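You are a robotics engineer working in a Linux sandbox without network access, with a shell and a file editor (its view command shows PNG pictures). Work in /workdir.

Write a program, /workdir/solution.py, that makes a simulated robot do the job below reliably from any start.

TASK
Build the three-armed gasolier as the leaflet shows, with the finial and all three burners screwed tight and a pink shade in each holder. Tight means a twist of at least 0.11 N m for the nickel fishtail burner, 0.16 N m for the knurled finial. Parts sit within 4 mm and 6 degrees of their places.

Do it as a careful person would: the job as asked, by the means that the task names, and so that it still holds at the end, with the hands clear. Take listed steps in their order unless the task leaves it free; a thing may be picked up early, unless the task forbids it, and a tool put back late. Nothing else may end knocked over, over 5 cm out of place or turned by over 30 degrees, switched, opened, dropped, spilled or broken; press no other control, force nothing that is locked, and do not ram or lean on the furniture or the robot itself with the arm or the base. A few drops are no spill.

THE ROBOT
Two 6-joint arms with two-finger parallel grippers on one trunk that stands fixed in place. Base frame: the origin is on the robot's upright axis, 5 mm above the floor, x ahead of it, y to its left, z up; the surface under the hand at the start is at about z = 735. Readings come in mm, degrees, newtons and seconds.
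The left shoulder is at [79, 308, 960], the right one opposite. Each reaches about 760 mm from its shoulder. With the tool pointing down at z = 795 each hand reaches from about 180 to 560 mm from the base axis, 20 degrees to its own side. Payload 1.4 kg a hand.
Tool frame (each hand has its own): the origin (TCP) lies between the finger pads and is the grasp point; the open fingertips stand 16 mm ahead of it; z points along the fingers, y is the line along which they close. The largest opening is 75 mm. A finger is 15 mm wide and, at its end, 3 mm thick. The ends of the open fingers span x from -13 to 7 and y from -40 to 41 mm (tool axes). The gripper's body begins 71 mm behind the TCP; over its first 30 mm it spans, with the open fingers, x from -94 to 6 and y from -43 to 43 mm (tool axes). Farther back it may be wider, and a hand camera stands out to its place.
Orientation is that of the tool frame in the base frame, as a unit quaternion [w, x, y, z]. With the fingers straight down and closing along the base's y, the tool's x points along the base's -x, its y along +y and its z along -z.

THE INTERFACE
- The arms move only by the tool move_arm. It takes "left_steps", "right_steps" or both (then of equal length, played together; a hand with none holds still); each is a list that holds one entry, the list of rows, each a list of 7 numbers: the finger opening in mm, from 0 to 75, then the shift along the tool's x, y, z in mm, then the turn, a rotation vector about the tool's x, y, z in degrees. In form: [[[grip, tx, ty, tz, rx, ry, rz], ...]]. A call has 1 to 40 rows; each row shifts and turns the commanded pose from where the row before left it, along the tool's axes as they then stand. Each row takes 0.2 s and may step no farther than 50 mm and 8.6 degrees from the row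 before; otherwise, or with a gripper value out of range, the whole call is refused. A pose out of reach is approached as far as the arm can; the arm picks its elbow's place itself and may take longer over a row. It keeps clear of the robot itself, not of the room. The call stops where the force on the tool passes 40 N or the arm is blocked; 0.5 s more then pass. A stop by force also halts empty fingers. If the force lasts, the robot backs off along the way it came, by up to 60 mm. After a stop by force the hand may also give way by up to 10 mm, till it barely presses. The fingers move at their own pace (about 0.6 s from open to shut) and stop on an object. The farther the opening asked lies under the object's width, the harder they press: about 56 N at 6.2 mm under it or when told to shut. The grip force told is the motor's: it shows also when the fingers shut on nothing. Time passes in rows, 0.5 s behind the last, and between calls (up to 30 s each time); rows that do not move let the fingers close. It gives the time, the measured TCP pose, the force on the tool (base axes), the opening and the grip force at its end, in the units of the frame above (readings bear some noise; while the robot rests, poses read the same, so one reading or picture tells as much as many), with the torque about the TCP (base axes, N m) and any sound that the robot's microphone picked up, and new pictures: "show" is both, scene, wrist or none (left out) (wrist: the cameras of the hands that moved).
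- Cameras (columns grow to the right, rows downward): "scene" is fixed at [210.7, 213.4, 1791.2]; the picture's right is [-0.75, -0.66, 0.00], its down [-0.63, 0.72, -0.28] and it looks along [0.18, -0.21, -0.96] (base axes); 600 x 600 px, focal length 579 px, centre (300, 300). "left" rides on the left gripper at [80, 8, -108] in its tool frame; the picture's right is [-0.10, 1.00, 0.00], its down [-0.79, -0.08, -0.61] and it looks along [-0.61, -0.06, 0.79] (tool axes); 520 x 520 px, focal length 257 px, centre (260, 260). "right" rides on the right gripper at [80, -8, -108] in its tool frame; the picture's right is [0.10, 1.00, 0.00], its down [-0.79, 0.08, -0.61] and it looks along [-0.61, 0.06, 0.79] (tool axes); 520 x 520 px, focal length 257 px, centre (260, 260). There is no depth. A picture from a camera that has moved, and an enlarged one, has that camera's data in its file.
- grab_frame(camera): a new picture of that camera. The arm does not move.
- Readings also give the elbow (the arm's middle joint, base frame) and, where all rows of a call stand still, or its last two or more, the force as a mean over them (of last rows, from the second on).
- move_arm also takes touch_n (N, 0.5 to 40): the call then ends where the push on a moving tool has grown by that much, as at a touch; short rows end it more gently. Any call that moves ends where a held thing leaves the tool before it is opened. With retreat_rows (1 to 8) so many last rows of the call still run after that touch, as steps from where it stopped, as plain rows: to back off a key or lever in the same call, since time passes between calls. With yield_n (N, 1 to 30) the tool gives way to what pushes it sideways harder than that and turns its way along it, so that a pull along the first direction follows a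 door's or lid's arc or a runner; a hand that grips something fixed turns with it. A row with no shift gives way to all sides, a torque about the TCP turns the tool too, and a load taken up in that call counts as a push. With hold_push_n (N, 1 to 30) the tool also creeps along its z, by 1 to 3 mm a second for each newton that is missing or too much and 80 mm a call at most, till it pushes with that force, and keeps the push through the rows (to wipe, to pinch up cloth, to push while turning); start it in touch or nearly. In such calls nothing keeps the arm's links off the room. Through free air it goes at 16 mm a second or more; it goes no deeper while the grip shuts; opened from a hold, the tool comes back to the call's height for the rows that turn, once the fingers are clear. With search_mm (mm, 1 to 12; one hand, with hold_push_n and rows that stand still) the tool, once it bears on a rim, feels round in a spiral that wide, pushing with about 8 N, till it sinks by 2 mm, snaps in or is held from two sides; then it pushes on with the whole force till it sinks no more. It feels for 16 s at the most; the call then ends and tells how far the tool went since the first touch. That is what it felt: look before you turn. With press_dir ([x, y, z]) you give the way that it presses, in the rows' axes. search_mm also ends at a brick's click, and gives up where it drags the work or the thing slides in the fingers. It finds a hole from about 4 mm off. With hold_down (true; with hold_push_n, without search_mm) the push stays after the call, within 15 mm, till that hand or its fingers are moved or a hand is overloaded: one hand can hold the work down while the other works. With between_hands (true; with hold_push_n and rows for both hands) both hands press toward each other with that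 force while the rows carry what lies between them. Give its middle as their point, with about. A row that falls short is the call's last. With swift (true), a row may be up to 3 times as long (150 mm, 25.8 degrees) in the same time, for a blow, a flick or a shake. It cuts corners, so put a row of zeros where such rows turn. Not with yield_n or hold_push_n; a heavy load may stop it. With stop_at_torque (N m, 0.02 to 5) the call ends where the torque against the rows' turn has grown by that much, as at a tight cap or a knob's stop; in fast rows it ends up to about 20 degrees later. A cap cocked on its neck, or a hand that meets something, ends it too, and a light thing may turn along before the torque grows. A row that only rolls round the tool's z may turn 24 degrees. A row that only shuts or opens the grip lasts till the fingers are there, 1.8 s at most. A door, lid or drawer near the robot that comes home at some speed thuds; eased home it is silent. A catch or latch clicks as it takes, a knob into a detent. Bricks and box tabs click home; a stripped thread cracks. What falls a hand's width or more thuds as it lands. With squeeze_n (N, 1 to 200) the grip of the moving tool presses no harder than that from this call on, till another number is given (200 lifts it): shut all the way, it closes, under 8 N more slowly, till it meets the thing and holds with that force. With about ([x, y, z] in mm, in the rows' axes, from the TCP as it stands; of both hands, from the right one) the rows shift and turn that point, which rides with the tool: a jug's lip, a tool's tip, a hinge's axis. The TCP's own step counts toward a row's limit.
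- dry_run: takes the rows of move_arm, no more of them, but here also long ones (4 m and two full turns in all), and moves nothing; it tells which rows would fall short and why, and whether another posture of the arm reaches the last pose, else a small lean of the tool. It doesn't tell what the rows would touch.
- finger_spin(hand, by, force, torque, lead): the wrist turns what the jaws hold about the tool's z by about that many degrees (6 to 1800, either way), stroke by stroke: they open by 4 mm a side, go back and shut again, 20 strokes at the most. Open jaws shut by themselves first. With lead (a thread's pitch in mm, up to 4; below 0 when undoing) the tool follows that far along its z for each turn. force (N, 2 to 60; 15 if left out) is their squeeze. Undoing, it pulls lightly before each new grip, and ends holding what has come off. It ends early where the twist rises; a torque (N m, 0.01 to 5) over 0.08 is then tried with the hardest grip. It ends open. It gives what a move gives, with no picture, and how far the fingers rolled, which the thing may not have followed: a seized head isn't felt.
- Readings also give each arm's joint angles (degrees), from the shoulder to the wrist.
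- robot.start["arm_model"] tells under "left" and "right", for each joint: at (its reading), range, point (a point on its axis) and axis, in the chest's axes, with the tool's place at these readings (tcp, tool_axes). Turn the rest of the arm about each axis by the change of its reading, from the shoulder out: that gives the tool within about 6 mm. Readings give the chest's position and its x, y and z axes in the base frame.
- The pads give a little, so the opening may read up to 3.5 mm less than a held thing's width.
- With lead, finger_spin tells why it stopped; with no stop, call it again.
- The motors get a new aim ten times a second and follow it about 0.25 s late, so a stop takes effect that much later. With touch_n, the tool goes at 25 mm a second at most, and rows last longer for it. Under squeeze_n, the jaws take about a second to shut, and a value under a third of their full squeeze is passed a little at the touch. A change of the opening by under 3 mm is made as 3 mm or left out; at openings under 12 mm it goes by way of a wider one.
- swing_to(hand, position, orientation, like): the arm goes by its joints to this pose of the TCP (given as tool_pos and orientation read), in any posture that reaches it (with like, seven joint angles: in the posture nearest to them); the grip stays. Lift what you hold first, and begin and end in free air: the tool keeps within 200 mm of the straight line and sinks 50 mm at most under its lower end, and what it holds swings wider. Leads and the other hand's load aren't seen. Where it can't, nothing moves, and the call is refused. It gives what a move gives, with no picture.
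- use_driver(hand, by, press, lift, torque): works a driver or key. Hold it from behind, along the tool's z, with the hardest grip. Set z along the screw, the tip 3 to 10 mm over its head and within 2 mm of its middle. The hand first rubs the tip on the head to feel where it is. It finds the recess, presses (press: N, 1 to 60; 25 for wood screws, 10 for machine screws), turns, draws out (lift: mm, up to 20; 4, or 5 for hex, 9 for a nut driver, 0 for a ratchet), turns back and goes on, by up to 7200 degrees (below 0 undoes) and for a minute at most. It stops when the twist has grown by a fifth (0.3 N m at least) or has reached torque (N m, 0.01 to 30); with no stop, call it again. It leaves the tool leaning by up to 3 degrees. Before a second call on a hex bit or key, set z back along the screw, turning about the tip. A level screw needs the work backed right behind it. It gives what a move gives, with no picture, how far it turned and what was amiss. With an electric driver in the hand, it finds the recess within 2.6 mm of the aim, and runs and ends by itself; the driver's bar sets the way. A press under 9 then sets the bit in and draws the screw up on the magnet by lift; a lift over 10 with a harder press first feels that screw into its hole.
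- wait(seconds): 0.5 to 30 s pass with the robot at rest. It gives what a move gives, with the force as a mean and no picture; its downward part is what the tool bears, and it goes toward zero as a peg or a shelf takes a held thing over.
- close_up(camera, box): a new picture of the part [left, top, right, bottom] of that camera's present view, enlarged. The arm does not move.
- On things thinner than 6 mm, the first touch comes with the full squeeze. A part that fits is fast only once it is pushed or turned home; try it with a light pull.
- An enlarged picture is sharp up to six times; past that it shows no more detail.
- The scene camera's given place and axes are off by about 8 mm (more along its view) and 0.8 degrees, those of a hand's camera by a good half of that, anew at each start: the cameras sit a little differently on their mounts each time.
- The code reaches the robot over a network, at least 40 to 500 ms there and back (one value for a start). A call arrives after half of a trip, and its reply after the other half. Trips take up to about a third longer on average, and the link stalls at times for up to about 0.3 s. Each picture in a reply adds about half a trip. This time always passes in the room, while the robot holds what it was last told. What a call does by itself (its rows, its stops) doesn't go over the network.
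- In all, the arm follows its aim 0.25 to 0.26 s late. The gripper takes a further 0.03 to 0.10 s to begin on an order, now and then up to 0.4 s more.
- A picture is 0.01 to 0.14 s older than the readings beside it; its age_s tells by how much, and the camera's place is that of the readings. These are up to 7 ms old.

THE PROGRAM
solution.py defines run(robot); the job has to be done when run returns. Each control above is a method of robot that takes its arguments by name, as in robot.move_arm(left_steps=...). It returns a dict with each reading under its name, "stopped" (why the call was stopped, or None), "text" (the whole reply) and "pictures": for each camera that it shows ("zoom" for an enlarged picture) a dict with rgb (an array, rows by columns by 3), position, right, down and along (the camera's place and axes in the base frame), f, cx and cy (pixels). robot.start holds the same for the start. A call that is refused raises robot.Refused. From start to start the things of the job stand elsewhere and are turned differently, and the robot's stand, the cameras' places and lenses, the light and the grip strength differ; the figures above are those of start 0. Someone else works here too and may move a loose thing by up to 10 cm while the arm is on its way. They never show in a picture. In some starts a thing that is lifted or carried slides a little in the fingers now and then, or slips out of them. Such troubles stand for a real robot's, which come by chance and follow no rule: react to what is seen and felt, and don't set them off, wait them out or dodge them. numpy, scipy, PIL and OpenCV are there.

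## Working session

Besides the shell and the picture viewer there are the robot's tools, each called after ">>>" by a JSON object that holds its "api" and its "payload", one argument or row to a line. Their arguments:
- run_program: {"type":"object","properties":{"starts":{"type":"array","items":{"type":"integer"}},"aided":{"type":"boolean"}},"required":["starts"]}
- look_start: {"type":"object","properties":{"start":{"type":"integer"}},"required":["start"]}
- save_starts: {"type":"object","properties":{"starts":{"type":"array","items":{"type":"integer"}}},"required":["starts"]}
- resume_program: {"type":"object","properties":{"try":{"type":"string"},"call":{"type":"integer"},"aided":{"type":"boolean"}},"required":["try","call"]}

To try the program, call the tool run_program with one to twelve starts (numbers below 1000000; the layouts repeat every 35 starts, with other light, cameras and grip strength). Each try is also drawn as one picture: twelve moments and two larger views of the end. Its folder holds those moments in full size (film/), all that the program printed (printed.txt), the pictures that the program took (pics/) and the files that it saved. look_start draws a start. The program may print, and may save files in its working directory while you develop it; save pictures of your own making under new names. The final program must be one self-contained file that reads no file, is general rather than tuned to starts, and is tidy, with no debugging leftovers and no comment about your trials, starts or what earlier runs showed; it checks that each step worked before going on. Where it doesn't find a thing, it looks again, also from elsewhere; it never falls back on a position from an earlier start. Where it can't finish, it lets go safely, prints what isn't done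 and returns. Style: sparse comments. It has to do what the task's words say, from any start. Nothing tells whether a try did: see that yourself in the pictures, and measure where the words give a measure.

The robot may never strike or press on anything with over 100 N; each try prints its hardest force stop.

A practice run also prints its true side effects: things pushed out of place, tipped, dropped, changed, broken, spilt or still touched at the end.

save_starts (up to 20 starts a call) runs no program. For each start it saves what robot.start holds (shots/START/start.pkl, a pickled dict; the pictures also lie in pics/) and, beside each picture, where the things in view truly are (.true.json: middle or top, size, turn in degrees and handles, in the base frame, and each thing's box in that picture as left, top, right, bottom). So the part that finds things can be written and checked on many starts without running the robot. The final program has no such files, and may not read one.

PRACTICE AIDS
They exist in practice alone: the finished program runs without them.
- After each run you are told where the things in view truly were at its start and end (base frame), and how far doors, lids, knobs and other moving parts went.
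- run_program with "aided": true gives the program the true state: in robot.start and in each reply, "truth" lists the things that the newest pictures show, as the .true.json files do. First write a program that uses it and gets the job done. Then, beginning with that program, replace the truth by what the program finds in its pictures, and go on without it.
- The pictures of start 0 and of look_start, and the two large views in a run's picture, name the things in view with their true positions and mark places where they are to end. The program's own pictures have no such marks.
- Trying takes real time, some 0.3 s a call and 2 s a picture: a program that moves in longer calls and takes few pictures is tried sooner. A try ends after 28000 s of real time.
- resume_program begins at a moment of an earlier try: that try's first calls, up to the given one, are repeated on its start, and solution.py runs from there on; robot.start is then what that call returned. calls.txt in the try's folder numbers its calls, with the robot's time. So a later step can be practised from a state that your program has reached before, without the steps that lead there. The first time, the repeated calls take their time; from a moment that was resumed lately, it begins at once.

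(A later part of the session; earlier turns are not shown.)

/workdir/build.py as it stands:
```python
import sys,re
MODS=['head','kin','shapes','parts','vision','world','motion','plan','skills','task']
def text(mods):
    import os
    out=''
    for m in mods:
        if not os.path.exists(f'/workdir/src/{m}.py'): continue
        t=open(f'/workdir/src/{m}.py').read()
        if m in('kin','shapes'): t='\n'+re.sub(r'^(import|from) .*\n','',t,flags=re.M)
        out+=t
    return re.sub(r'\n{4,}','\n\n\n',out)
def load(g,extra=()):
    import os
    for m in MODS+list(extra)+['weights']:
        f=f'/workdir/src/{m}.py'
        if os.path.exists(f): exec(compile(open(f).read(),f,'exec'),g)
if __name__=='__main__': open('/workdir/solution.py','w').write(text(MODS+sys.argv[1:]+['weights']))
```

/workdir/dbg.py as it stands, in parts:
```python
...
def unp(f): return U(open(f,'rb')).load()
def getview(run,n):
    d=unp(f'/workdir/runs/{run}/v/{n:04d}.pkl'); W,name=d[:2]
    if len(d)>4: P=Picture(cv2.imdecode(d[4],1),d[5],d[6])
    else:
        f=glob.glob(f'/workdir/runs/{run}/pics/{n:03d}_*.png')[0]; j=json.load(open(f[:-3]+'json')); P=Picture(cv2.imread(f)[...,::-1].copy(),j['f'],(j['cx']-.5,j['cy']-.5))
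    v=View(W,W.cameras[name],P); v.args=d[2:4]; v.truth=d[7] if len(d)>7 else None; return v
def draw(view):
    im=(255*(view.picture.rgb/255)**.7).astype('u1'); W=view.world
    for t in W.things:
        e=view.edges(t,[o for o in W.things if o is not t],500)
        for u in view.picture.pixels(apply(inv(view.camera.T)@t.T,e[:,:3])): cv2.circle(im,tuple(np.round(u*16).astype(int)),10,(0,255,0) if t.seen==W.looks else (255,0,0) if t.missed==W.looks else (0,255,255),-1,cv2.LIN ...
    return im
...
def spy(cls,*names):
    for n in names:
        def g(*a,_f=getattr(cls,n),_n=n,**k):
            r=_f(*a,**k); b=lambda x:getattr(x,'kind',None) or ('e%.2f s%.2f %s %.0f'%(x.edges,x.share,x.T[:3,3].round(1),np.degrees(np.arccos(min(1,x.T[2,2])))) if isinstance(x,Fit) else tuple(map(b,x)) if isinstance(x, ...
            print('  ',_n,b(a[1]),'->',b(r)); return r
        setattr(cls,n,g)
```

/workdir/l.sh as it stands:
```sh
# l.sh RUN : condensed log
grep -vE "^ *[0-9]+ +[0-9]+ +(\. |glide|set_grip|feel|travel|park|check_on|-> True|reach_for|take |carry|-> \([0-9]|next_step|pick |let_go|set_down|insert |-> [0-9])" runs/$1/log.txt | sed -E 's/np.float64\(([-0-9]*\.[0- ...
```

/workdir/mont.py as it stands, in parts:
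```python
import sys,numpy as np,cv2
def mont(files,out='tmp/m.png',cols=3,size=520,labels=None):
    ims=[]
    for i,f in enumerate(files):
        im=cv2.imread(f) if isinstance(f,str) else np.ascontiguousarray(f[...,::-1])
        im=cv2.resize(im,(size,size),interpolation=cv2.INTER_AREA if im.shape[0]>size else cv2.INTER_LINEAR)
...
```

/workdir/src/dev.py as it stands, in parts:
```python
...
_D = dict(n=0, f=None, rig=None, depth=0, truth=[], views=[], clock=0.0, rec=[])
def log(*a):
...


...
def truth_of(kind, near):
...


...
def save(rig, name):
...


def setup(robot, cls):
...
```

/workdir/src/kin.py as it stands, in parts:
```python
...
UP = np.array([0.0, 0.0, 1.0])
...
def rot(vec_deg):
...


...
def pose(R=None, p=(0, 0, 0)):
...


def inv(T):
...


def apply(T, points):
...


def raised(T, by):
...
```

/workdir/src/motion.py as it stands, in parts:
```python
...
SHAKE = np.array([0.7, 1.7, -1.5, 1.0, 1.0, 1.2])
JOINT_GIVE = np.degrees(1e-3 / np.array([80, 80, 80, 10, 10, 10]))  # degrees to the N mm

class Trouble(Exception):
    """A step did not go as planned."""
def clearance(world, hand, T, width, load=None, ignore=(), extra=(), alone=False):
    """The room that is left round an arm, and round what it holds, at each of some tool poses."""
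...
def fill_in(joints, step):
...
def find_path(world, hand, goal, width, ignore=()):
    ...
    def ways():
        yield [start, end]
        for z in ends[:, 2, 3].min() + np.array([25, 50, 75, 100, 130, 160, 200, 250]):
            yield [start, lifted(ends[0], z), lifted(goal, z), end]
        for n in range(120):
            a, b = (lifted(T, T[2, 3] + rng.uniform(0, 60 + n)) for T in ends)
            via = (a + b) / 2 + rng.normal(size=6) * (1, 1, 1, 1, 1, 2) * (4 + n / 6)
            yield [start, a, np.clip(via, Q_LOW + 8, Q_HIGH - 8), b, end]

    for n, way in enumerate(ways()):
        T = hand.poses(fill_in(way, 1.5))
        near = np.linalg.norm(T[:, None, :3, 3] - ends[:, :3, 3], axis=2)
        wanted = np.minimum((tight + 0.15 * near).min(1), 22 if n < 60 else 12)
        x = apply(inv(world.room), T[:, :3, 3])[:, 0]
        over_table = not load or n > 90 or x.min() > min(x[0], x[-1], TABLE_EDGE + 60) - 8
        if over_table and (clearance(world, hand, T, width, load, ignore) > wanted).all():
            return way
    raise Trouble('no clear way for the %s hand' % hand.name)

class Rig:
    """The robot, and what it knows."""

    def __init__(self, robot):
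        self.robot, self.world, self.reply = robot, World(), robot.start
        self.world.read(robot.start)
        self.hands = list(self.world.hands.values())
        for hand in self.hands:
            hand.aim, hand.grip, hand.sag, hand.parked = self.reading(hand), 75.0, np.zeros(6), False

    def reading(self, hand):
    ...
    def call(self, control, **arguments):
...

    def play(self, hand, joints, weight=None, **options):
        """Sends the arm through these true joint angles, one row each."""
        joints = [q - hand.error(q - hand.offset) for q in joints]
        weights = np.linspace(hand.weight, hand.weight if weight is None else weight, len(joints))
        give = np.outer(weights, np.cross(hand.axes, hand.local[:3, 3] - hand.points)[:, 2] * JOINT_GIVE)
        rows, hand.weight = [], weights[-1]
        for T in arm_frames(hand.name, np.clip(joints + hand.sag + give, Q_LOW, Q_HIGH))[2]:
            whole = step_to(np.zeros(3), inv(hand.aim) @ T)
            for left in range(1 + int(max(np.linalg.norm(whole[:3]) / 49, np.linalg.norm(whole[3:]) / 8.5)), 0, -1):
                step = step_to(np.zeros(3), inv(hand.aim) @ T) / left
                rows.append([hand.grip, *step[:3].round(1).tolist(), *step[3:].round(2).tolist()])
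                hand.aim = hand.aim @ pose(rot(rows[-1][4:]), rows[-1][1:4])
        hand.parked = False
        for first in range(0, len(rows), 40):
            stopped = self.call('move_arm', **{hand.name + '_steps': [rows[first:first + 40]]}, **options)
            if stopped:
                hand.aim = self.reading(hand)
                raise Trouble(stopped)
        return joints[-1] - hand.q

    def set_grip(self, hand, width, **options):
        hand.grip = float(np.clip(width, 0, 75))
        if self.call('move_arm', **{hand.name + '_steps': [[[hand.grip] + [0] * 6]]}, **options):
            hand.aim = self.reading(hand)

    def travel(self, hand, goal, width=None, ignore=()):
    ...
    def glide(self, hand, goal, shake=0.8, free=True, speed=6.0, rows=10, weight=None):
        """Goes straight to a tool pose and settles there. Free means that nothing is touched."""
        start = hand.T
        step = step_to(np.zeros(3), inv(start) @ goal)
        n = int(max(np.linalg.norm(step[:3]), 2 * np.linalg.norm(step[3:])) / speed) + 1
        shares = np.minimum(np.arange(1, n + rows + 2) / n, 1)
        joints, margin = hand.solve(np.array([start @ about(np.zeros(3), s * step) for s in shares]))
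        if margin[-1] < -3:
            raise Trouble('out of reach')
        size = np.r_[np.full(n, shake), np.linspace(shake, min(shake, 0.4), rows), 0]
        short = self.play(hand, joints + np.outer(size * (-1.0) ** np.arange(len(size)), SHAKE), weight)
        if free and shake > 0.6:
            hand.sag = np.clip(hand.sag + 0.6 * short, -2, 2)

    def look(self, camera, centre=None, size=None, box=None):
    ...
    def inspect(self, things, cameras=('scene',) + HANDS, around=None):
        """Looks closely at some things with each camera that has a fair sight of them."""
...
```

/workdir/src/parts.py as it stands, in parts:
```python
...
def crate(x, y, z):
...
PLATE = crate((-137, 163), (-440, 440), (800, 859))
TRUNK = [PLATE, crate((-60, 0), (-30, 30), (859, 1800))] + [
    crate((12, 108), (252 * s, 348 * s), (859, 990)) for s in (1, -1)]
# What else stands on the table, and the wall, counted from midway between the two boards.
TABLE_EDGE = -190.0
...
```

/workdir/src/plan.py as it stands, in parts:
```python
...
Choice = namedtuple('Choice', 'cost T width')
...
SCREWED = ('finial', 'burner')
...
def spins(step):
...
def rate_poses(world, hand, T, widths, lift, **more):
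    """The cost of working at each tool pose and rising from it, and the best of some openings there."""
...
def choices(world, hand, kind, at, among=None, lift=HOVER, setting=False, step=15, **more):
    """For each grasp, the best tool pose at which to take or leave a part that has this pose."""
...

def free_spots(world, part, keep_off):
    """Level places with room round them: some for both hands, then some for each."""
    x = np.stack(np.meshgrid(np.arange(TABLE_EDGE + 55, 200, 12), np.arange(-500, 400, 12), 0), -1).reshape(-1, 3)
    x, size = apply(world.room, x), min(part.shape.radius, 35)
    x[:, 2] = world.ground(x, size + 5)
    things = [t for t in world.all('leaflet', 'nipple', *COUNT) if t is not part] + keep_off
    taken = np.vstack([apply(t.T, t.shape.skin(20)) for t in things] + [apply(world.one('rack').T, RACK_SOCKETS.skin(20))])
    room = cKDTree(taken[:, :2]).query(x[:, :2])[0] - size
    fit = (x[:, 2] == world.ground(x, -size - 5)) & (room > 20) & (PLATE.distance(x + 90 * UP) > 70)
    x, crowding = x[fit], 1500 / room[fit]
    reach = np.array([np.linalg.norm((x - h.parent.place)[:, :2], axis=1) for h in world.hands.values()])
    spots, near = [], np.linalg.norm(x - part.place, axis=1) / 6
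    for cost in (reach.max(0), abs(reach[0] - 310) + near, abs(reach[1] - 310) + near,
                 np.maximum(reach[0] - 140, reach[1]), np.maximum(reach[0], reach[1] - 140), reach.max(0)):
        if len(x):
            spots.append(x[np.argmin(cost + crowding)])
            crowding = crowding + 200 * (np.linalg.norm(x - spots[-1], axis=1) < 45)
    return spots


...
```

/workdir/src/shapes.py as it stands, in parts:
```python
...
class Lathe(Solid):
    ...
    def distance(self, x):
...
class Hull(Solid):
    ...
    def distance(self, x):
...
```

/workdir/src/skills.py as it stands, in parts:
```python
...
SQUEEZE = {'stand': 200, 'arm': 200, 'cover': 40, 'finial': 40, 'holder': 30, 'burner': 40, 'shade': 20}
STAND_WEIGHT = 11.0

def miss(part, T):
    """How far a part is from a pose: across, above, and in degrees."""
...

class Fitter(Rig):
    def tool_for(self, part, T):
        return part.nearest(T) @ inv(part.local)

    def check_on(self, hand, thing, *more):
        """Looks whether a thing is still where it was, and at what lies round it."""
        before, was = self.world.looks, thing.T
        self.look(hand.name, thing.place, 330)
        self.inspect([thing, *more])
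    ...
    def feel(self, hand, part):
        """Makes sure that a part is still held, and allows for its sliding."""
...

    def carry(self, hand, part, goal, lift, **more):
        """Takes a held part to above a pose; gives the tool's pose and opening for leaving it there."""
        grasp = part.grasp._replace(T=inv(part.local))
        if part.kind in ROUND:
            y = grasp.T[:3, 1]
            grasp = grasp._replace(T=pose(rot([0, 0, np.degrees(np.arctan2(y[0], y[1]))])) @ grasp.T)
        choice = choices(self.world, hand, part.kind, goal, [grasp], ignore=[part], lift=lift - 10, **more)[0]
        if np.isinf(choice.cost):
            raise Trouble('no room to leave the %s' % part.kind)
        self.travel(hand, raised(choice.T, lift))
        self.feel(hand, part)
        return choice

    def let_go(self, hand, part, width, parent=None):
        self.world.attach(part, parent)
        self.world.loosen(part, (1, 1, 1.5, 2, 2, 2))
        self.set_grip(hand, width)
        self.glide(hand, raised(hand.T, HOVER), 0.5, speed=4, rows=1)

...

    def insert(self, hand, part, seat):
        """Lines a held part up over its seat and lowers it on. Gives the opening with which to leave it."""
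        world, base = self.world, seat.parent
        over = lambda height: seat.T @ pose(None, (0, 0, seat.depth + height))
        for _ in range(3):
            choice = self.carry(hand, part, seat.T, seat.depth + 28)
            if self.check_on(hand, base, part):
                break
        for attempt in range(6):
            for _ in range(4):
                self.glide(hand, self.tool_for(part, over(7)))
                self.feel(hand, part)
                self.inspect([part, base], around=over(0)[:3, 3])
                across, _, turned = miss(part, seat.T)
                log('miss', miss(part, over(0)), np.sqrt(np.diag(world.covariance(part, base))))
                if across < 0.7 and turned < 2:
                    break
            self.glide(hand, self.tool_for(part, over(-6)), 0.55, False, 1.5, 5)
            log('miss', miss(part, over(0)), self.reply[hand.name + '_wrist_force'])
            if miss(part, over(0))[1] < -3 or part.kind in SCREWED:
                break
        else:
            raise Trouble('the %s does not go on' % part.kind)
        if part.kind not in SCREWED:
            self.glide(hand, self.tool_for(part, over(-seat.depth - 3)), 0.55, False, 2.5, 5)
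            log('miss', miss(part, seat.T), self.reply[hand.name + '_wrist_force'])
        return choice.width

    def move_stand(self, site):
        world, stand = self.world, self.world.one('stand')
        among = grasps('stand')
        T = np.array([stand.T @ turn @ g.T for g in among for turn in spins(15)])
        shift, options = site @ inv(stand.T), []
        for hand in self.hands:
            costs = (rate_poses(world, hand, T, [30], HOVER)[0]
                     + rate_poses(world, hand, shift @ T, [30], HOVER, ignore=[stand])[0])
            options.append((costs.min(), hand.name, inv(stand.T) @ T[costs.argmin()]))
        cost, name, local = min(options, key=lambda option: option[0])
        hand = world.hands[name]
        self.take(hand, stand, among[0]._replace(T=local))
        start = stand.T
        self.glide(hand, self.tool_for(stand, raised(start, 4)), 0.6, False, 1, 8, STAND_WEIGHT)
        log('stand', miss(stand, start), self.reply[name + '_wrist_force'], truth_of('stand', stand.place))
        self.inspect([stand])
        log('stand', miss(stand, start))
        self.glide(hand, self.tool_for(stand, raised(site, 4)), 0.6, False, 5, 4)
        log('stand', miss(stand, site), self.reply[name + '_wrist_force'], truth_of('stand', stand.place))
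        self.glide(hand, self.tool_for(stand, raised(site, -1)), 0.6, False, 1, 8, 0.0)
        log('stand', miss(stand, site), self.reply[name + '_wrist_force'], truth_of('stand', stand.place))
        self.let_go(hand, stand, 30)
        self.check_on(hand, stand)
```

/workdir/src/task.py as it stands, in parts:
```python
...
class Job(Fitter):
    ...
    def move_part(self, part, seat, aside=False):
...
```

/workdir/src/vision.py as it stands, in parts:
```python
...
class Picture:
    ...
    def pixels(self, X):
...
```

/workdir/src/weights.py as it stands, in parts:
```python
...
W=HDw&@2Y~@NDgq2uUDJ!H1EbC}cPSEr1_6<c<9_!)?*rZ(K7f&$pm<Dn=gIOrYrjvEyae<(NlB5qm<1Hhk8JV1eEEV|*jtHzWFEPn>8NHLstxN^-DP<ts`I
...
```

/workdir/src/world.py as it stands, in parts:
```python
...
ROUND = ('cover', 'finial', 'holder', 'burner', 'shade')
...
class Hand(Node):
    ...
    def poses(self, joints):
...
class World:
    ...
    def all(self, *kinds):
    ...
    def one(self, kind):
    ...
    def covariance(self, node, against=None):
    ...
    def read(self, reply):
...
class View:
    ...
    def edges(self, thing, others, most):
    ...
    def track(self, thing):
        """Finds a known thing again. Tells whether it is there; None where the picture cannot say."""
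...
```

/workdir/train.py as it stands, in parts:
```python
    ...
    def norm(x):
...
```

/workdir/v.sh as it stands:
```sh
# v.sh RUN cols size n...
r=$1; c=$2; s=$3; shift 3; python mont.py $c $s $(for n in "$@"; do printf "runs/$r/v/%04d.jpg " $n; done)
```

```bash
cd /workdir && sh l.sh 015_start4 170 | head -120; grep -n "" runs/015_start4/calls.txt | sed -n '1,5p'; python - <<'E'
from dbg import *
for i in range(6): print(i, unp(f'runs/015_start4/s{i}.pkl')[1])
E
tail -1 runs/015_start4/log.txt; ls -la --time-style=full-iso runs/015_start4/s[0-5].pkl
```

```text
 0 0 wake
 0 0 take_stock
 26 34 prepare
 26 34 stand_site
 26 34 -> ([348.7 141.5 730.4]/0 25.53)
 26 34 move_part holder[315. 38. 742.] holder[372. 264. 840.] aside=True
 26 34 -> (left g(-10,51,0.0) [239.7 100.6 730.4]/0 False 8.32)
 51 75 move_part shade[304. 165. 765.] shade[372. 263. 844.] aside=True
 51 75 -> (left g(0,57,0.0) [339. 414.9 739.7]/0 False 8.62)
 80 115 move_stand [348.7 141.5 730.4]/0
 90 136 stand (1.8, -0.5, 0.4) [-5.3, 2.9, -12.5] {'name': 'gasolier stand', 'centre': [439.0, 176.0, 800.0], 
 93 136 stand (0.4, 0.0, 0.0)
 94 143 stand (7.2, 2.5, 0.8) [3.4, -1.6, -12.4] {'name': 'gasolier stand', 'centre': [370.0, 143.0, 801.0], 
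 95 147 stand (8.7, 2.6, 1.3) [0.9, 0.2, -0.3] {'name': 'gasolier stand', 'centre': [370.0, 142.0, 800.0], 
 101 152 move_part arm[405. 281. 756.] arm[347. 158. 799.]
 101 152 -> (left g(0,14,0.0) [346.9 158.3 798.7]/0 True 4.36)
 123 183 miss (0.3, 4.1, 0.1) [0.2 0.1 0.2 0.2 0.2 0.1]
 124 188 miss (0.5, -5.0, 0.1) [0.7, -0.7, -0.6]
 125 192 miss (0.6, 0.6, 0.2) [-0.4, 0.5, 1.6]
 130 196 SEATED (0.2, 0.8, 2.0) {'name': 'scroll arm', 'centre': [330.0, 199.0, 827.0], 
 130 196 move_part arm[213. 198. 757.] arm[346. 124. 799.]
 130 196 -> (left g(0,22,3.0) [346.1 123.6 799.2]/0 True 7.19)
 149 227 miss (1.4, 5.8, 0.7) [0.1 0.2 0.1 0.2 0.1 0.2]
 153 232 miss (0.5, 5.0, 0.2) [0.1 0.2 0.1 0.2 0.1 0.2]
 154 238 miss (0.7, -3.1, 0.4) [0.7, -1.7, -0.8]
 155 242 miss (0.8, 0.8, 0.6) [3.4, -3.1, -0.1]
 160 246 SEATED (0.3, 0.8, 2.1) {'name': 'scroll arm', 'centre': [326.0, 87.0, 827.0], 
 160 246 move_part arm[228. 556. 762.] arm[377. 140. 799.]
 160 246 -> (left g(0,22,3.0) [377.3 140. 798.8]/0 True 7.29)
 184 281 miss (2.6, 6.7, 0.7) [0.1 0.2 0.1 0.2 0.1 0.2]
 188 286 miss (1.3, 6.5, 0.0) [0.1 0.2 0.1 0.2 0.1 0.2]
 192 291 miss (1.5, 5.9, 0.3) [0.1 0.2 0.1 0.2 0.1 0.2]
 196 296 miss (0.7, 6.6, 0.1) [0.1 0.2 0.1 0.2 0.1 0.2]
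 197 302 miss (1.1, -4.0, 0.3) [0.7, -0.3, -1.3]
 198 305 miss (0.9, 0.7, 0.3) [-0.5, 0.3, -0.5]
 203 310 SEATED (0.0, 0.7, 2.2) {'name': 'scroll arm', 'centre': [425.0, 140.0, 827.0], 
 203 310 move_part cover[431. 378. 746.] cover[358. 140. 837.]
 203 310 -> (left g(0,58,0.0) [357.5 140.4 837.4]/0 True 4.79)
 229 345 miss (1.6, 5.5, 0.1) [0.2 0.1 0.1 0.3 0.2 2. ]
 233 350 miss (1.9, 6.1, 0.2) [0.1 0.1 0.1 0.3 0.2 2. ]
 237 355 miss (1.2, 6.3, 0.2) [0.1 0.1 0.1 0.3 0.2 2.1]
 241 360 miss (0.7, 7.5, 0.0) [0.1 0.1 0.1 0.3 0.2 2.1]
 242 365 miss (3.7, -0.3, 0.9) [5.5, -2.9, 1.7]
 246 368 miss (0.4, 6.8, 0.0) [0.1 0.1 0.1 0.3 0.2 2.1]
 247 374 miss (3.7, -0.4, 0.9) [-1.2, 1.4, 0.6]
 251 377 miss (1.5, 6.6, 0.2) [0.1 0.1 0.1 0.3 0.2 2.1]
 255 382 miss (0.9, 6.4, 0.2) [0.1 0.1 0.1 0.3 0.2 2.1]
 259 387 miss (0.8, 8.4, 0.2) [0.1 0.1 0.1 0.3 0.2 2.1]
 263 392 miss (0.5, 7.0, 0.0) [0.1 0.1 0.1 0.3 0.2 2.1]
 264 397 miss (0.8, -3.6, 0.3) [-1.9, 2.1, -1.3]
 265 401 miss (0.9, 1.0, 0.2) [-2.3, 1.3, 0.3]
 270 405 SEATED (0.4, 1.0, 0.2) {'name': 'bronze hub cover', 'centre': [361.0, 142.0, 848.0], 
 270 405 move_part finial[369. 567. 752.] finial[358. 141. 852.]
 270 405 -> (left g(-40,24,0.0) [238.4 184.8 730.8]/0 False 11.08)
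 297 451 move_part finial[240. 189. 748.] finial[358. 140. 852.]
 297 451 -> (left g(0,24,0.0) [358.1 140.3 852.3]/0 True 4.60)
 297 451 TROUBLE no clear way for the left hand
 297 451 move_part finial[240. 189. 748.] finial[358. 140. 852.]
 297 451 -> (left g(0,24,0.0) [358.1 140.3 852.3]/0 True 4.60)
 297 451 TROUBLE no clear way for the left hand
 297 451 move_part finial[240. 189. 748.] finial[358. 140. 852.]
 297 451 -> (left g(0,24,0.0) [358.1 140.3 852.3]/0 True 4.60)
 297 451 TROUBLE no clear way for the left hand
 297 451 move_part finial[240. 189. 748.] finial[358. 140. 852.]
 297 451 -> (left g(0,24,0.0) [358.1 140.3 852.3]/0 True 4.60)
 297 451 TROUBLE no clear way for the left hand
 297 451 move_part holder[242. 101. 738.] holder[308. 234. 838.]
 297 451 -> (left g(-20,51,0.0) [308.2 233.8 838.5]/2 True 4.93)
 297 451 TROUBLE no clear way for the left hand
 297 451 move_part holder[242. 101. 738.] holder[308. 234. 838.]
 297 451 -> (left g(-20,51,0.0) [308.2 233.8 838.5]/2 True 4.93)
 297 451 TROUBLE no clear way for the left hand
 297 451 move_part holder[242. 101. 738.] holder[308. 234. 838.]
 297 451 -> (left g(-20,51,0.0) [308.2 233.8 838.5]/2 True 4.93)
 297 451 TROUBLE no clear way for the left hand
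 297 451 move_part holder[242. 101. 738.] holder[308. 234. 838.]
 297 451 -> (left g(-20,51,0.0) [308.2 233.8 838.5]/2 True 4.93)
 297 451 TROUBLE no clear way for the left hand
 297 451 move_part holder[242. 101. 738.] holder[308. 234. 838.]
 297 451 -> (left g(-20,51,0.0) [308.2 233.8 838.5]/2 True 4.93)
 297 451 TROUBLE no clear way for the left hand
 297 451 move_part holder[242. 101. 738.] holder[302. 51. 839.]
 297 451 -> (right g(10,51,0.0) [301.9 50.5 838.7]/2 True 4.28)
 297 451 TROUBLE no clear way for the left hand
 297 451 move_part holder[242. 101. 738.] holder[302. 51. 839.]
 297 451 -> (right g(10,51,0.0) [301.9 50.5 838.7]/2 True 4.28)
 297 451 TROUBLE no clear way for the left hand
 297 451 move_part holder[242. 101. 738.] holder[302. 51. 839.]
 297 451 -> (right g(10,51,0.0) [301.9 50.5 838.7]/2 True 4.28)
 297 451 TROUBLE no clear way for the left hand
 297 451 move_part holder[242. 101. 738.] holder[302. 51. 839.]
 297 451 -> (right g(10,51,0.0) [301.9 50.5 838.7]/2 True 4.28)
 297 451 TROUBLE no clear way for the left hand
 297 451 move_part holder[242. 101. 738.] holder[302. 51. 839.]
 297 451 -> (right g(10,51,0.0) [301.9 50.5 838.7]/2 True 4.28)
 297 451 TROUBLE no clear way for the left hand
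 297 451 move_part holder[242. 101. 738.] holder[464. 136. 838.]
 297 451 -> (left g(-20,51,0.0) [464.2 136.3 838.2]/2 True 5.01)
 297 451 TROUBLE no clear way for the left hand
 297 451 move_part holder[242. 101. 738.] holder[464. 136. 838.]
 297 451 -> (left g(-20,51,0.0) [464.2 136.3 838.2]/2 True 5.01)
 297 451 TROUBLE no clear way for the left hand
 297 451 move_part holder[242. 101. 738.] holder[464. 136. 838.]
 297 451 -> (left g(-20,51,0.0) [464.2 136.3 838.2]/2 True 5.01)
 297 451 TROUBLE no clear way for the left hand
 297 451 move_part holder[242. 101. 738.] holder[464. 136. 838.]
 297 451 -> (left g(-20,51,0.0) [464.2 136.3 838.2]/2 True 5.01)
 297 451 TROUBLE no clear way for the left hand
 297 451 move_part holder[242. 101. 738.] holder[464. 136. 838.]
 297 451 -> (left g(-20,51,0.0) [464.2 136.3 838.2]/2 True 5.01)
 297 451 TROUBLE no clear way for the left hand
 297 451 move_part burner[ 367. -114. 759.] burner[308. 234. 842.]
 297 451 -> (left g(0,20,0.0) [308.1 233.9 841.8]/2 True 4.35)
 297 451 TROUBLE no clear way for the left hand
 297 451 move_part burner[ 367. -114. 759.] burner[308. 234. 842.]
 297 451 -> (left g(0,20,0.0) [308.1 233.9 841.8]/2 True 4.35)
 297 451 TROUBLE no clear way for the left hand
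 297 451 move_part burner[ 367. -114. 759.] burner[308. 234. 842.]
 297 451 -> (left g(0,20,0.0) [308.1 233.9 841.8]/2 True 4.35)
 297 451 TROUBLE no clear way for the left hand
1:1 8.2 s close_up
2:2 8.9 s close_up
3:3 12.1 s close_up
4:4 13.0 s close_up
5:5 14.4 s close_up
0 26
1 130
2 160
3 203
4 270
5 297
 297   451  cpu 155.211893196
-rw-r--r-- 1 agent agent 2952344 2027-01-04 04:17:37.360659592 +0000 runs/015_start4/s0.pkl
-rw-r--r-- 1 agent agent 2953759 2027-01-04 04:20:36.293680365 +0000 runs/015_start4/s1.pkl
-rw-r--r-- 1 agent agent 2954064 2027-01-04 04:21:28.094532785 +0000 runs/015_start4/s2.pkl
-rw-r--r-- 1 agent agent 2954126 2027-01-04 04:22:45.468098427 +0000 runs/015_start4/s3.pkl
-rw-r--r-- 1 agent agent 2954371 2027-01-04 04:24:39.592426565 +0000 runs/015_start4/s4.pkl
-rw-r--r-- 1 agent agent 2954612 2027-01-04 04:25:27.962542902 +0000 runs/015_start4/s5.pkl
```

```bash
cd /workdir && python - <<'E'
import re
def sub(f,a,b):
    t=open(f).read(); assert t.count(a)==1,(f,a,t.count(a)); open(f,'w').write(t.replace(a,b))
open('ed.py','w').write('''def sub(f,a,b):
    f='/workdir/src/%s.py'%f; t=open(f).read(); assert t.count(a)==1,(f,a,t.count(a)); open(f,'w').write(t.replace(a,b))
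def between(f,a,b,new):
    f='/workdir/src/%s.py'%f; t=open(f).read(); assert t.count(a)==1,(f,a,t.count(a)); i=t.index(a); j=t.index(b,i+len(a)) if b else len(t); open(f,'w').write(t[:i]+new+t[j:])
''')
from ed import *
between('parts','TRUNK = [','# What else','''TRUNK = [crate((-150, 180), (-457, 457), (788, 874)), crate((-75, 15), (-45, 45), (859, 1800))] + [
    crate((0, 128), (232 * s, 368 * s), (859, 990)) for s in (1, -1)]
''')
between('motion','    for n, way in enumerate(ways()):','\n\nclass Rig','''    best = -np.inf, None
    for n, way in enumerate(ways()):
        T = hand.poses(fill_in(way, 1.5))
        near = np.linalg.norm(T[:, None, :3, 3] - ends[:, :3, 3], axis=2)
        gap, x = clearance(world, hand, T, width, load, ignore), apply(inv(world.room), T[:, :3, 3])[:, 0]
        spare = (gap - np.minimum((tight + 0.15 * near).min(1), 22)).min()
        if load:
            spare = min(spare, (x.min() + 8 - min(x[0], x[-1], TABLE_EDGE + 60)) / 4)
        if spare > best[0] and (gap > np.minimum((tight + 0.1 * np.maximum(near - 40, 0)).min(1), 7)).all():
            best = spare, way
        if best[0] > -max(n - 6, 0) ** 0.6:
            break
    if best[1] is None:
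        raise Trouble('no clear way for the %s hand' % hand.name)
    return best[1]
''')
sub('motion',"JOINT_GIVE = ","JOINT_SAG = np.array([0, -0.04, -0.23, 0.09, 0, 0])\nJOINT_GIVE = ")
sub('motion',"75.0, np.zeros(6), False","75.0, JOINT_SAG, False")
sub('motion','''    def play(self, hand, joints''','''    def aim_afresh(self, hand):
        """Rows count from the commanded pose, which is unknown after a stop; this sets it to where the hand is."""
        hand.aim, hand.weight = self.reading(hand), 0.0
        with suppress(Trouble):
            self.call('swing_to', hand=hand.name, **{name: list(self.reply[hand.name + key]) for name, key in (
                ('position', '_tool_pos'), ('orientation', '_orientation'), ('like', '_joint angles'))})

    def play(self, hand, joints''')
sub('motion','''            if stopped:
                hand.aim = self.reading(hand)
                raise Trouble(stopped)
        return joints[-1] - hand.q
''','''            if stopped:
                break
        if stopped or np.abs(joints[-1] - hand.q).max() > 8:
            self.aim_afresh(hand)
            raise Trouble(stopped or 'the %s arm fell short' % hand.name)
        return joints[-1] - hand.q
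''')
sub('motion','''[0] * 6]]}, **options):
            hand.aim = self.reading(hand)''','''[0] * 6]]}, **options):
            self.aim_afresh(hand)''')
sub('motion',"min(shake, 0.4), rows)","min(shake, 0.3), rows)")
sub('motion','''hand.sag + 0.6 * short, -2, 2)
''','''hand.sag + short - 0.7 * np.clip(short, -0.3, 0.3), -2, 2)

    def settle(self, hand, goal):
        for _ in range(5):
            self.glide(hand, goal, rows=12)
            if np.linalg.norm((hand.T - goal)[:2, 3]) < 0.6:
                break
''')
sub('plan',"PLATE.distance(x + 90 * UP) > 70","PLATE.distance(x + 90 * UP) > 88")
sub('plan','''def free_spots(''','''def swing(world, hand, seat, held, ignore=()):
    """The tool pose from which the longest clear clockwise stroke round a screw begins, and its degrees."""
    T = seat.T @ spins(10)[::-1] @ held
    clear = rate_poses(world, hand, T, [36], seat.depth + 15, ignore=ignore)[0] < 4
    runs = [np.argmin(np.roll(clear, -i)) for i in range(len(T))]
    return T[np.argmax(runs)], 10.0 * (max(runs) - 1)


def free_spots(''')
between('skills','    def carry(self','    def let_go','''    def carry(self, hand, part, goal, lift, seat=None):
        """Takes a held part to above a pose; gives the tool's pose and opening for leaving it there."""
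        choice = choices(self.world, hand, part.kind, goal, [present_grasp(part)], lift - 10, not seat, ignore=[part])[0]
        if seat and part.kind in SCREWED:
            T, degrees = swing(self.world, hand, seat, inv(part.local), [part])
            choice = Choice(choice.cost if degrees > 45 else np.inf, T, choice.width)
        if np.isinf(choice.cost):
            raise Trouble('no room to leave the %s' % part.kind)
        self.travel(hand, raised(choice.T, lift))
        self.feel(hand, part)
        return choice

''')
sub('skills','''class Fitter(Rig):''','''def present_grasp(part):
    T = inv(part.local)
    if part.kind in ROUND:
        T = pose(rot([0, 0, np.degrees(np.arctan2(T[0, 1], T[1, 1]))])) @ T
    return part.grasp._replace(T=T)


class Fitter(Rig):''')
between('skills','    def insert(self','    def move_stand','''    def insert(self, hand, part, seat):
        """Lines a held part up over its seat and lowers it on. Gives the opening with which to leave it."""
        world, base = self.world, seat.parent
        over = lambda height, x=0, y=0: seat.T @ pose(None, (x, y, seat.depth + height))
        for _ in range(3):
            choice = self.carry(hand, part, seat.T, seat.depth + 28, seat)
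            if self.check_on(hand, base, part):
                break
        for aside in PECKS:
            for _ in range(3):
                self.glide(hand, self.tool_for(part, over(6)), rows=6, weight=0.0)
                self.feel(hand, part)
                self.inspect([part, base], around=over(0)[:3, 3])
                across, _, turned = miss(part, over(6))
                log('miss', miss(part, over(0)), np.sqrt(np.diag(world.covariance(part, base))))
                if across < 2.5 and turned < 2:
                    break
            self.settle(hand, self.tool_for(part, over(3, *aside)))
            log('miss', miss(part, over(0)), self.reply[hand.name + '_wrist_force'])
            self.glide(hand, self.tool_for(part, over(-2, *aside)), 0.55, False, 1.2, 1)
            log('miss', miss(part, over(0)), self.reply[hand.name + '_wrist_force'])
            self.glide(hand, self.tool_for(part, over(-2, *aside)), 0.7, False, 10, 10, -PRESS)
            log('miss', miss(part, over(0)), self.reply[hand.name + '_wrist_force'])
            if miss(part, over(0))[1] < -2.5 or part.kind in SCREWED:
                break
        else:
            raise Trouble('the %s does not go on' % part.kind)
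        if part.kind not in SCREWED:
            self.glide(hand, self.tool_for(part, over(-seat.depth - 2.5)), 0.55, False, 2.5, 5, 0.0)
            log('miss', miss(part, seat.T), self.reply[hand.name + '_wrist_force'])
        return choice.width

''')
sub('skills',"STAND_WEIGHT = 11.0","STAND_WEIGHT, PRESS = 11.0, 2.5\nPECKS = [(0, 0), (0, 0), (1.2, 0), (-0.6, 1), (-0.6, -1), (0, 0), (-1.8, 0), (0.9, 1.6), (0.9, -1.6)]")
E
cat > src/e10.py <<'E'
class Halt(Exception): pass
def screw(self,hand,part,seat):
    self.cur=(hand,part,seat); log(truth_of(part.kind,part.place)); self.inspect([part,seat.parent],around=part.place); log('miss',miss(part,seat.T),seat.depth); save(self,'screw.pkl'); raise Halt
Job.screw=screw
def run(robot):
    g=resume(robot,'015_start4/s5.pkl'); W=g.world
    try:
        s=g.seats[4]; g.move_part(W.one('finial'),s)
    except Exception: log(traceback.format_exc()[-300:]); print('EXC')
E
cat >> src/dev.py <<'E'


def resume(robot, name):
    robot = setup(robot, Job)
    class U(pickle.Unpickler):
        def find_class(s, m, n): return globals()[n] if m.startswith('<') else super().find_class(m, n)
    g, _D['n'] = U(open('/workdir/runs/' + name, 'rb')).load(); g.robot = robot
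    return g
E
python build.py dev e10; tail -2 runs/015_start4/calls.txt
```

```text
296 451.0 s grab_frame
297 451.8 s close_up
```

>>> {"api": "resume_program", "payload": {
  "try": "015_start4",
  "call": 297,
  "aided": true
}}

```text
start 4: the program ran to its end; ended at 527 s after 39 calls; force stops 0; side effects: ga finial is still touched; picture: runs/017_start4/film.png
truly, at the start (base frame, mm): gasolier stand middle [439.0, 176.0, 799.0], turned -89.0 degrees; scroll arm middle [231.0, 556.0, 764.0], turned -98.0 degrees; pierced glass holder middle [233.0, -39.0, 749.0], turned 33.0 degrees; pink tulip shade middle [308.0, 167.0, 767.0], turned 23.0 degrees; scroll arm middle [217.0, 200.0, 758.0], turned -91.0 degrees; pierced glass holder middle [511.0, -316.0, 740.0], turned 29.0 degrees; pink tulip shade middle [463.0, 23.0, 776.0], turned 71.0 degrees; scroll arm middle [409.0, 282.0, 758.0], turned 168.0 degrees; pierced glass holder middle [319.0, 41.0, 745.0], turned -144.0 degrees; pink tulip shade middle [479.0, -95.0, 776.0], turned -118.0 degrees; bronze hub cover middle [433.0, 380.0, 749.0], turned -70.0 degrees; nickel fishtail burner middle [556.0, -202.0, 742.0], turned -144.0 degrees; nickel fishtail burner middle [369.0, -111.0, 760.0], turned -88.0 degrees; nickel fishtail burner middle [506.0, -243.0, 751.0], turned 175.0 degrees; knurled finial middle [372.0, 567.0, 754.0], turned -160.0 degrees; gasolier glass parts board middle [384.0, -111.0, 737.0], turned -88.0 degrees
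truly, at the end (base frame, mm): gasolier stand middle [370.0, 142.0, 799.0], turned -92.0 degrees; scroll arm middle [425.0, 140.0, 827.0], turned -2.0 degrees; pink tulip shade middle [344.0, 414.0, 776.0], turned 65.0 degrees; scroll arm middle [326.0, 87.0, 827.0], turned -122.0 degrees; pierced glass holder middle [511.0, -316.0, 740.0], turned 29.0 degrees; pink tulip shade middle [463.0, 23.0, 776.0], turned 71.0 degrees; scroll arm middle [330.0, 199.0, 827.0], turned 118.0 degrees; pierced glass holder middle [244.0, 103.0, 740.0], turned -132.0 degrees; pink tulip shade middle [479.0, -95.0, 776.0], turned -118.0 degrees; bronze hub cover middle [361.0, 142.0, 848.0], turned -145.0 degrees; nickel fishtail burner middle [369.0, -111.0, 760.0], turned -88.0 degrees; nickel fishtail burner middle [506.0, -243.0, 751.0], turned 175.0 degrees; knurled finial middle [361.0, 142.0, 884.0], turned -107.0 degrees; gasolier glass parts board middle [384.0, -111.0, 737.0], turned -88.0 degrees; gasolier leaflet middle [657.0, 163.0, 865.0], turned -88.0 degrees; gasolier arm parts board middle [368.0, 459.0, 746.0], turned -88.0 degrees
EXC
```

```bash
cd /workdir && sh l.sh 017_start4 170 | head -40; tail -2 runs/017_start4/calls.txt; sh v.sh 017_start4 3 400 334 335 336
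```

```text
 297 0 move_part finial[240. 189. 748.] finial[358. 140. 852.]
 297 0 -> (left g(0,24,0.0) [358.1 140.3 852.3]/0 True 4.60)
 320 492 miss (3.5, 7.1, 7.9) [0.7 0.6 1. 1. 1. 3.7]
 323 497 miss (2.4, 5.9, 9.4) [0.7 0.6 0.9 0.8 1. 3.6]
 327 501 miss (2.0, 5.4, 9.1) [0.7 0.6 1. 1. 1. 3.6]
 327 501 settle left [358.5 139.5 888.1]/5
 332 521 miss (0.9, 2.7, 0.0) [-2.5, 0.3, -1.5]
 333 523 miss (0.7, 0.0, 0.3) [-0.5, 0.6, -1.0]
 334 526 miss (0.8, 0.1, 0.2) [-0.3, 0.7, 2.3]
 334 526 screw left finial[358. 139. 882.] finial[358. 140. 852.]
 334 526 {'name': 'knurled finial', 'centre': [361.0, 142.0, 884.0], 
 336 526 miss (2.2, 13.2, 7.8) 12.899999999999991
 336 526 t.place); log('miss',miss(part,seat.T),seat.depth); save(self,'screw.pkl'); raise Halt
 ^^^^^^^^^^
<run_path>.Halt

335 525.9 s close_up
336 526.4 s close_up
```

View /workdir/tmp/m.png

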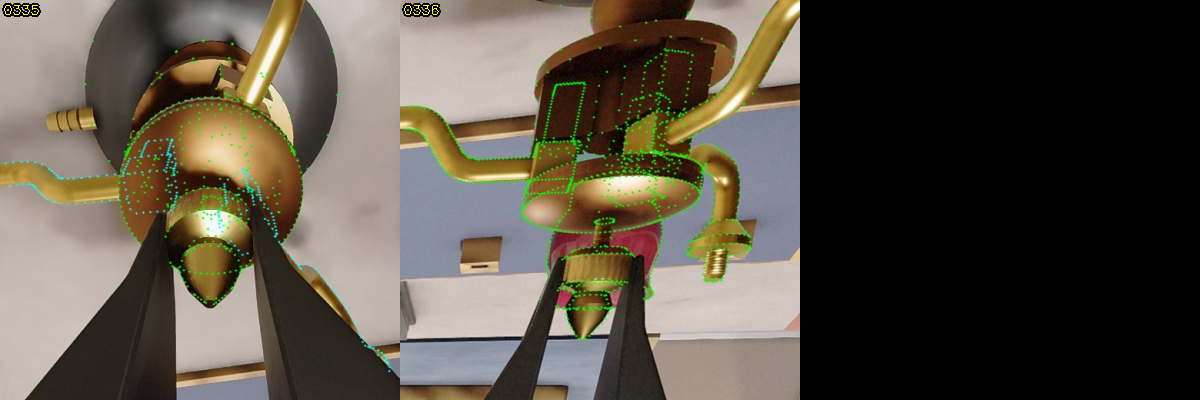

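```bash
cd /workdir && cut -c1-130 runs/017_start4/log.txt | head -75; python - <<'E'
from dbg import *
ims=[]
for n in (319,320,335,336):
    v=getview('017_start4',n); 
    if n==319: spy(View,'fit','use')
    print(n); v.track(v.world.one('finial')); v.world.one('finial').seen=v.world.looks
    ims.append(draw(v))
cv2.imwrite('tmp/m.png',np.vstack([np.hstack(ims[:2]),np.hstack(ims[2:])])[...,::-1])
E
```

```text
 297     0  move_part finial[240. 189. 748.] finial[358. 140. 852.]
 297     0    next_step finial[240. 189. 748.] finial[358. 140. 852.]
 297     0      -> (left g(0,24,0.0) [358.1 140.3 852.3]/0 True 4.60)
 297     0    pick left finial[240. 189. 748.] g(0,24,0.0)
 297     0      take left finial[240. 189. 748.] g(0,24,0.0)
 297     0        reach_for left finial[240. 189. 748.] g(0,24,0.0)
 297     0          park right
 297     0          travel left [239.7 188.9 789.9]/0 44.10
 298   460          check_on left finial[240. 189. 748.]
 299   460            . left x1.0 0.7s sta arm cov hol fin
 300   460            . left x2.6 0.1s hol fin
 300   460            -> True
 300   460          glide left [239.6 189.  777.8]/1 rows=6
 301   464          glide left [239.6 189.  749.8]/1 0.60 speed=4 rows=6
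 303   467          . left x2.1 0.1s hol fin
 303   467          glide left [239.8 189.5 749.2]/5 0.55 speed=4 rows=6
 305   470          . left x2.1 0.1s hol fin
 305   470          glide left [239.7 189.5 749.5]/5 0.55 speed=4 rows=6
 307   473          . left x2.1 0.1s hol fin
 307   473          -> (0.58 [239.7 188.9 749.9]/0 44.10)
 307   473        set_grip left 0 squeeze_n=40
 308   475      glide left [239.4 188.9 790. ]/5 0.50 speed=4 rows=1
 309   478      feel left finial[239. 188. 787.]
 310   478      . left x2.1 0.2s sta hol fin
 311   478      . scene x7.8 0.2s sta fin
 311   478    insert left finial[239. 188. 787.] finial[358. 140. 852.]
 311   478      carry left finial[239. 188. 787.] [358.2 140.2 852.2]/0 40.90 finial[358. 140. 852.]
 311   478        travel left [358.5 140.4 912.4]/2
 312   485        feel left finial[357. 135. 917.]
 312   485        -> (0.96 [358.5 140.4 871.5]/2 44.10)
 312   485      check_on left stand[358. 140. 798.] finial[357. 135. 917.]
 313   485        . left x1.4 0.6s sta arm cov hol arm fin arm sha
 314   485        . left x1.7 0.5s sta arm cov hol arm fin arm
 315   485        . right x2.8 0.7s sta arm cov sha arm fin arm sha
 316   485        . scene x3.8 0.6s sta arm cov hol bur hol arm bur arm sha sha
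 316   485        -> True
 316   485      glide left [358.5 139.7 890.8]/3 rows=6 weight=0.00
 317   492      feel left finial[357. 141. 889.]
 318   492      . left x2.6 0.3s sta arm cov fin
 319   492      . right x5.0 0.5s sta arm cov sha arm fin- arm
 320   492      . scene x6.3 0.5s sta arm cov arm bur arm sha sha
 320   492      miss (np.float64(3.514650528901587), np.float64(7.18204132955475), np.float64(7.929876895751766)) [0.7 0.6 1.  1. 
 320   492      glide left [358.5 139.7 890.7]/5 rows=6 weight=0.00
 321   497      feel left finial[357. 140. 888.]
 322   497      . left x2.7 0.2s sta cov fin
 323   497      . right x5.0 0.5s sta arm cov sha arm fin- arm
 323   497      miss (np.float64(2.4502240446347043), np.float64(5.99689536390747), np.float64(9.409265483649673)) [0.7 0.6 0.9 0.
 323   497      glide left [358.5 139.2 891.1]/5 rows=6 weight=0.00
 324   501      feel left finial[358. 141. 888.]
 325   501      . left x2.6 0.4s sta arm cov fin(2)
 326   501      . right x5.0 0.5s sta arm cov sha arm fin- arm
 327   501      . scene x6.4 0.5s sta arm cov arm bur arm sha sha
 327   501      miss (np.float64(2.016542419735628), np.float64(5.468984247715866), np.float64(9.195756768759042)) [0.7 0.6 1.  1.
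 327   501      settle left [358.5 139.5 888.1]/5
 327   501        glide left [358.5 139.5 888.1]/5 rows=12
 328   507        glide left [358.5 139.5 888.1]/5 rows=12
 329   510        glide left [358.5 139.5 888.1]/5 rows=12
 330   514        glide left [358.5 139.5 888.1]/5 rows=12
 331   517        glide left [358.5 139.5 888.1]/5 rows=12
 332   521      miss (np.float64(0.933489475073431), np.float64(2.768886907887236), np.float64(0.08868949605946845)) [-2.5, 0.3, -
 332   521      glide left [358.4 139.5 883.1]/5 0.55 False 1.20 1
 333   523      miss (np.float64(0.7750675722724734), np.float64(0.009237084569349463), np.float64(0.34267373443082055)) [-0.5, 0.
 333   523      glide left [358.4 139.5 883.1]/5 0.70 False 10 10 -2.50
 334   526      miss (np.float64(0.8717434196770987), np.float64(0.13368383148849716), np.float64(0.2471000044067792)) [-0.3, 0.7,
 334   526      -> 44.10
 334   526    screw left finial[358. 139. 882.] finial[358. 140. 852.]
 334   526      {'name': 'knurled finial', 'centre': [361.0, 142.0, 884.0], 'size': [24.0, 24.0, 34.0], 'yaw': -107.0, 'tilt': 9, 
 335   526      . left x2.6 0.2s sta cov fin
 336   526      . right x5.1 0.5s sta arm cov sha arm fin arm
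 336   526      miss (np.float64(2.297566791768179), np.float64(13.26392588700719), np.float64(7.850154282788302)) 12.899999999999
 336   526  t.place); log('miss',miss(part,seat.T),seat.depth); save(self,'screw.pkl'); raise Halt
                                                                                                                                  
<run_path>.Halt

319
   fit finial -> e0.42 s0.01 [356.8 141.8 871.6] 1
   fit finial -> e0.43 s0.01 [355.8 144.  870.7] 2
   use finial -> False
320
   fit finial -> e0.46 s0.02 [356.9 141.1 872.1] 1
   use finial -> False
335
   fit finial -> e0.37 s0.34 [358.3 137.1 865.6] 6
   fit finial -> e0.19 s0.36 [361.1 143.1 861. ] 35
   use finial -> False
   use finial -> True
336
   fit finial -> e0.45 s0.05 [358.8 138.4 865.3] 9
   fit finial -> e0.48 s0.05 [358.6 141.4 864.4] 9
   use finial -> TrueTraceback (most recent call last):
  File "<stdin>", line 8, in <module>
    return _nx.concatenate(arrs, 1, dtype=dtype, casting=casting)
           ~~~~~~~~~~~~~~~^^^^^^^^^^^^^^^^^^^^^^^^^^^^^^^^^^^^^^^
ValueError: all the input array dimensions except for the concatenation axis must match exactly, but along dimension 0, the array at index 0 has size 520 and the array at index 1 has size 600
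```

View /workdir/tmp/m.png

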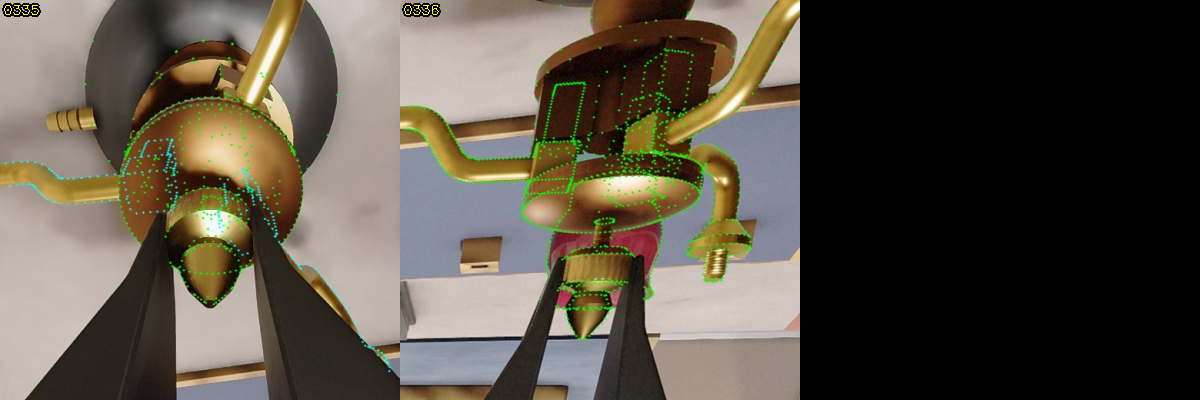

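```bash
cd /workdir && cat >> dbg.py <<'E'
def crop(v,t,poses=(),size=500,k=1.25):
    P=v.picture; X=apply(inv(v.camera.T),t.place); c=P.pixels(X); r=k*t.shape.radius*P.f/X[2]; s=size/2/r
    im=cv2.warpAffine((255*(P.rgb/255)**.7).astype('u1'),np.array([[s,0,size/2-s*c[0]],[0,s,size/2-s*c[1]]]),(size,size),flags=cv2.INTER_CUBIC)
    for T,col in zip(poses,[(0,255,0),(255,0,0),(0,128,255)]):
        tt=copy(t); tt.local,tt.parent=T,None
        e=v.edges(tt,[o for o in v.world.things if o is not t],700)
        for u in (P.pixels(apply(inv(v.camera.T)@T,e[:,:3]))-c)*s+size/2: cv2.circle(im,tuple(np.round(u*16).astype(int)),14,col,-1,cv2.LINE_AA,4)
    return im
def show(ims,cols):
    ims=list(ims)+[0*ims[0]]*(-len(ims)%cols); cv2.imwrite('/workdir/tmp/m.png',np.vstack([np.hstack(ims[i:i+cols]) for i in range(0,len(ims),cols)])[...,::-1])
E
python - <<'E'
from dbg import *
ims=[]
spy(View,'fit','use')
for n in (300,303,310,314,318,319):
    v=getview('017_start4',n); t=v.world.one('finial'); T=t.T
    print(n); v.track(t)
    ims.append(crop(v,t,[T,t.T],420))
show(ims,3)
E
```

```text
300
   fit finial -> e0.37 s0.80 [240.5 188.3 730.7] 4
   use finial -> True
303
   fit finial -> e0.39 s0.77 [240.5 187.5 730.6] 5
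   use finial -> False
   use finial -> True
310
   fit finial -> e0.40 s0.59 [239.2 186.3 769.9] 5
   use finial -> True
314
   fit finial -> e0.41 s0.52 [356.9 135.6 899.8] 2
   use finial -> True
318
   fit finial -> e0.41 s0.51 [357.3 143.7 872.2] 8
   use finial -> False
   use finial -> True
319
   fit finial -> e0.42 s0.01 [356.8 141.8 871.6] 1
   fit finial -> e0.43 s0.01 [355.8 144.  870.7] 2
   use finial -> False
```

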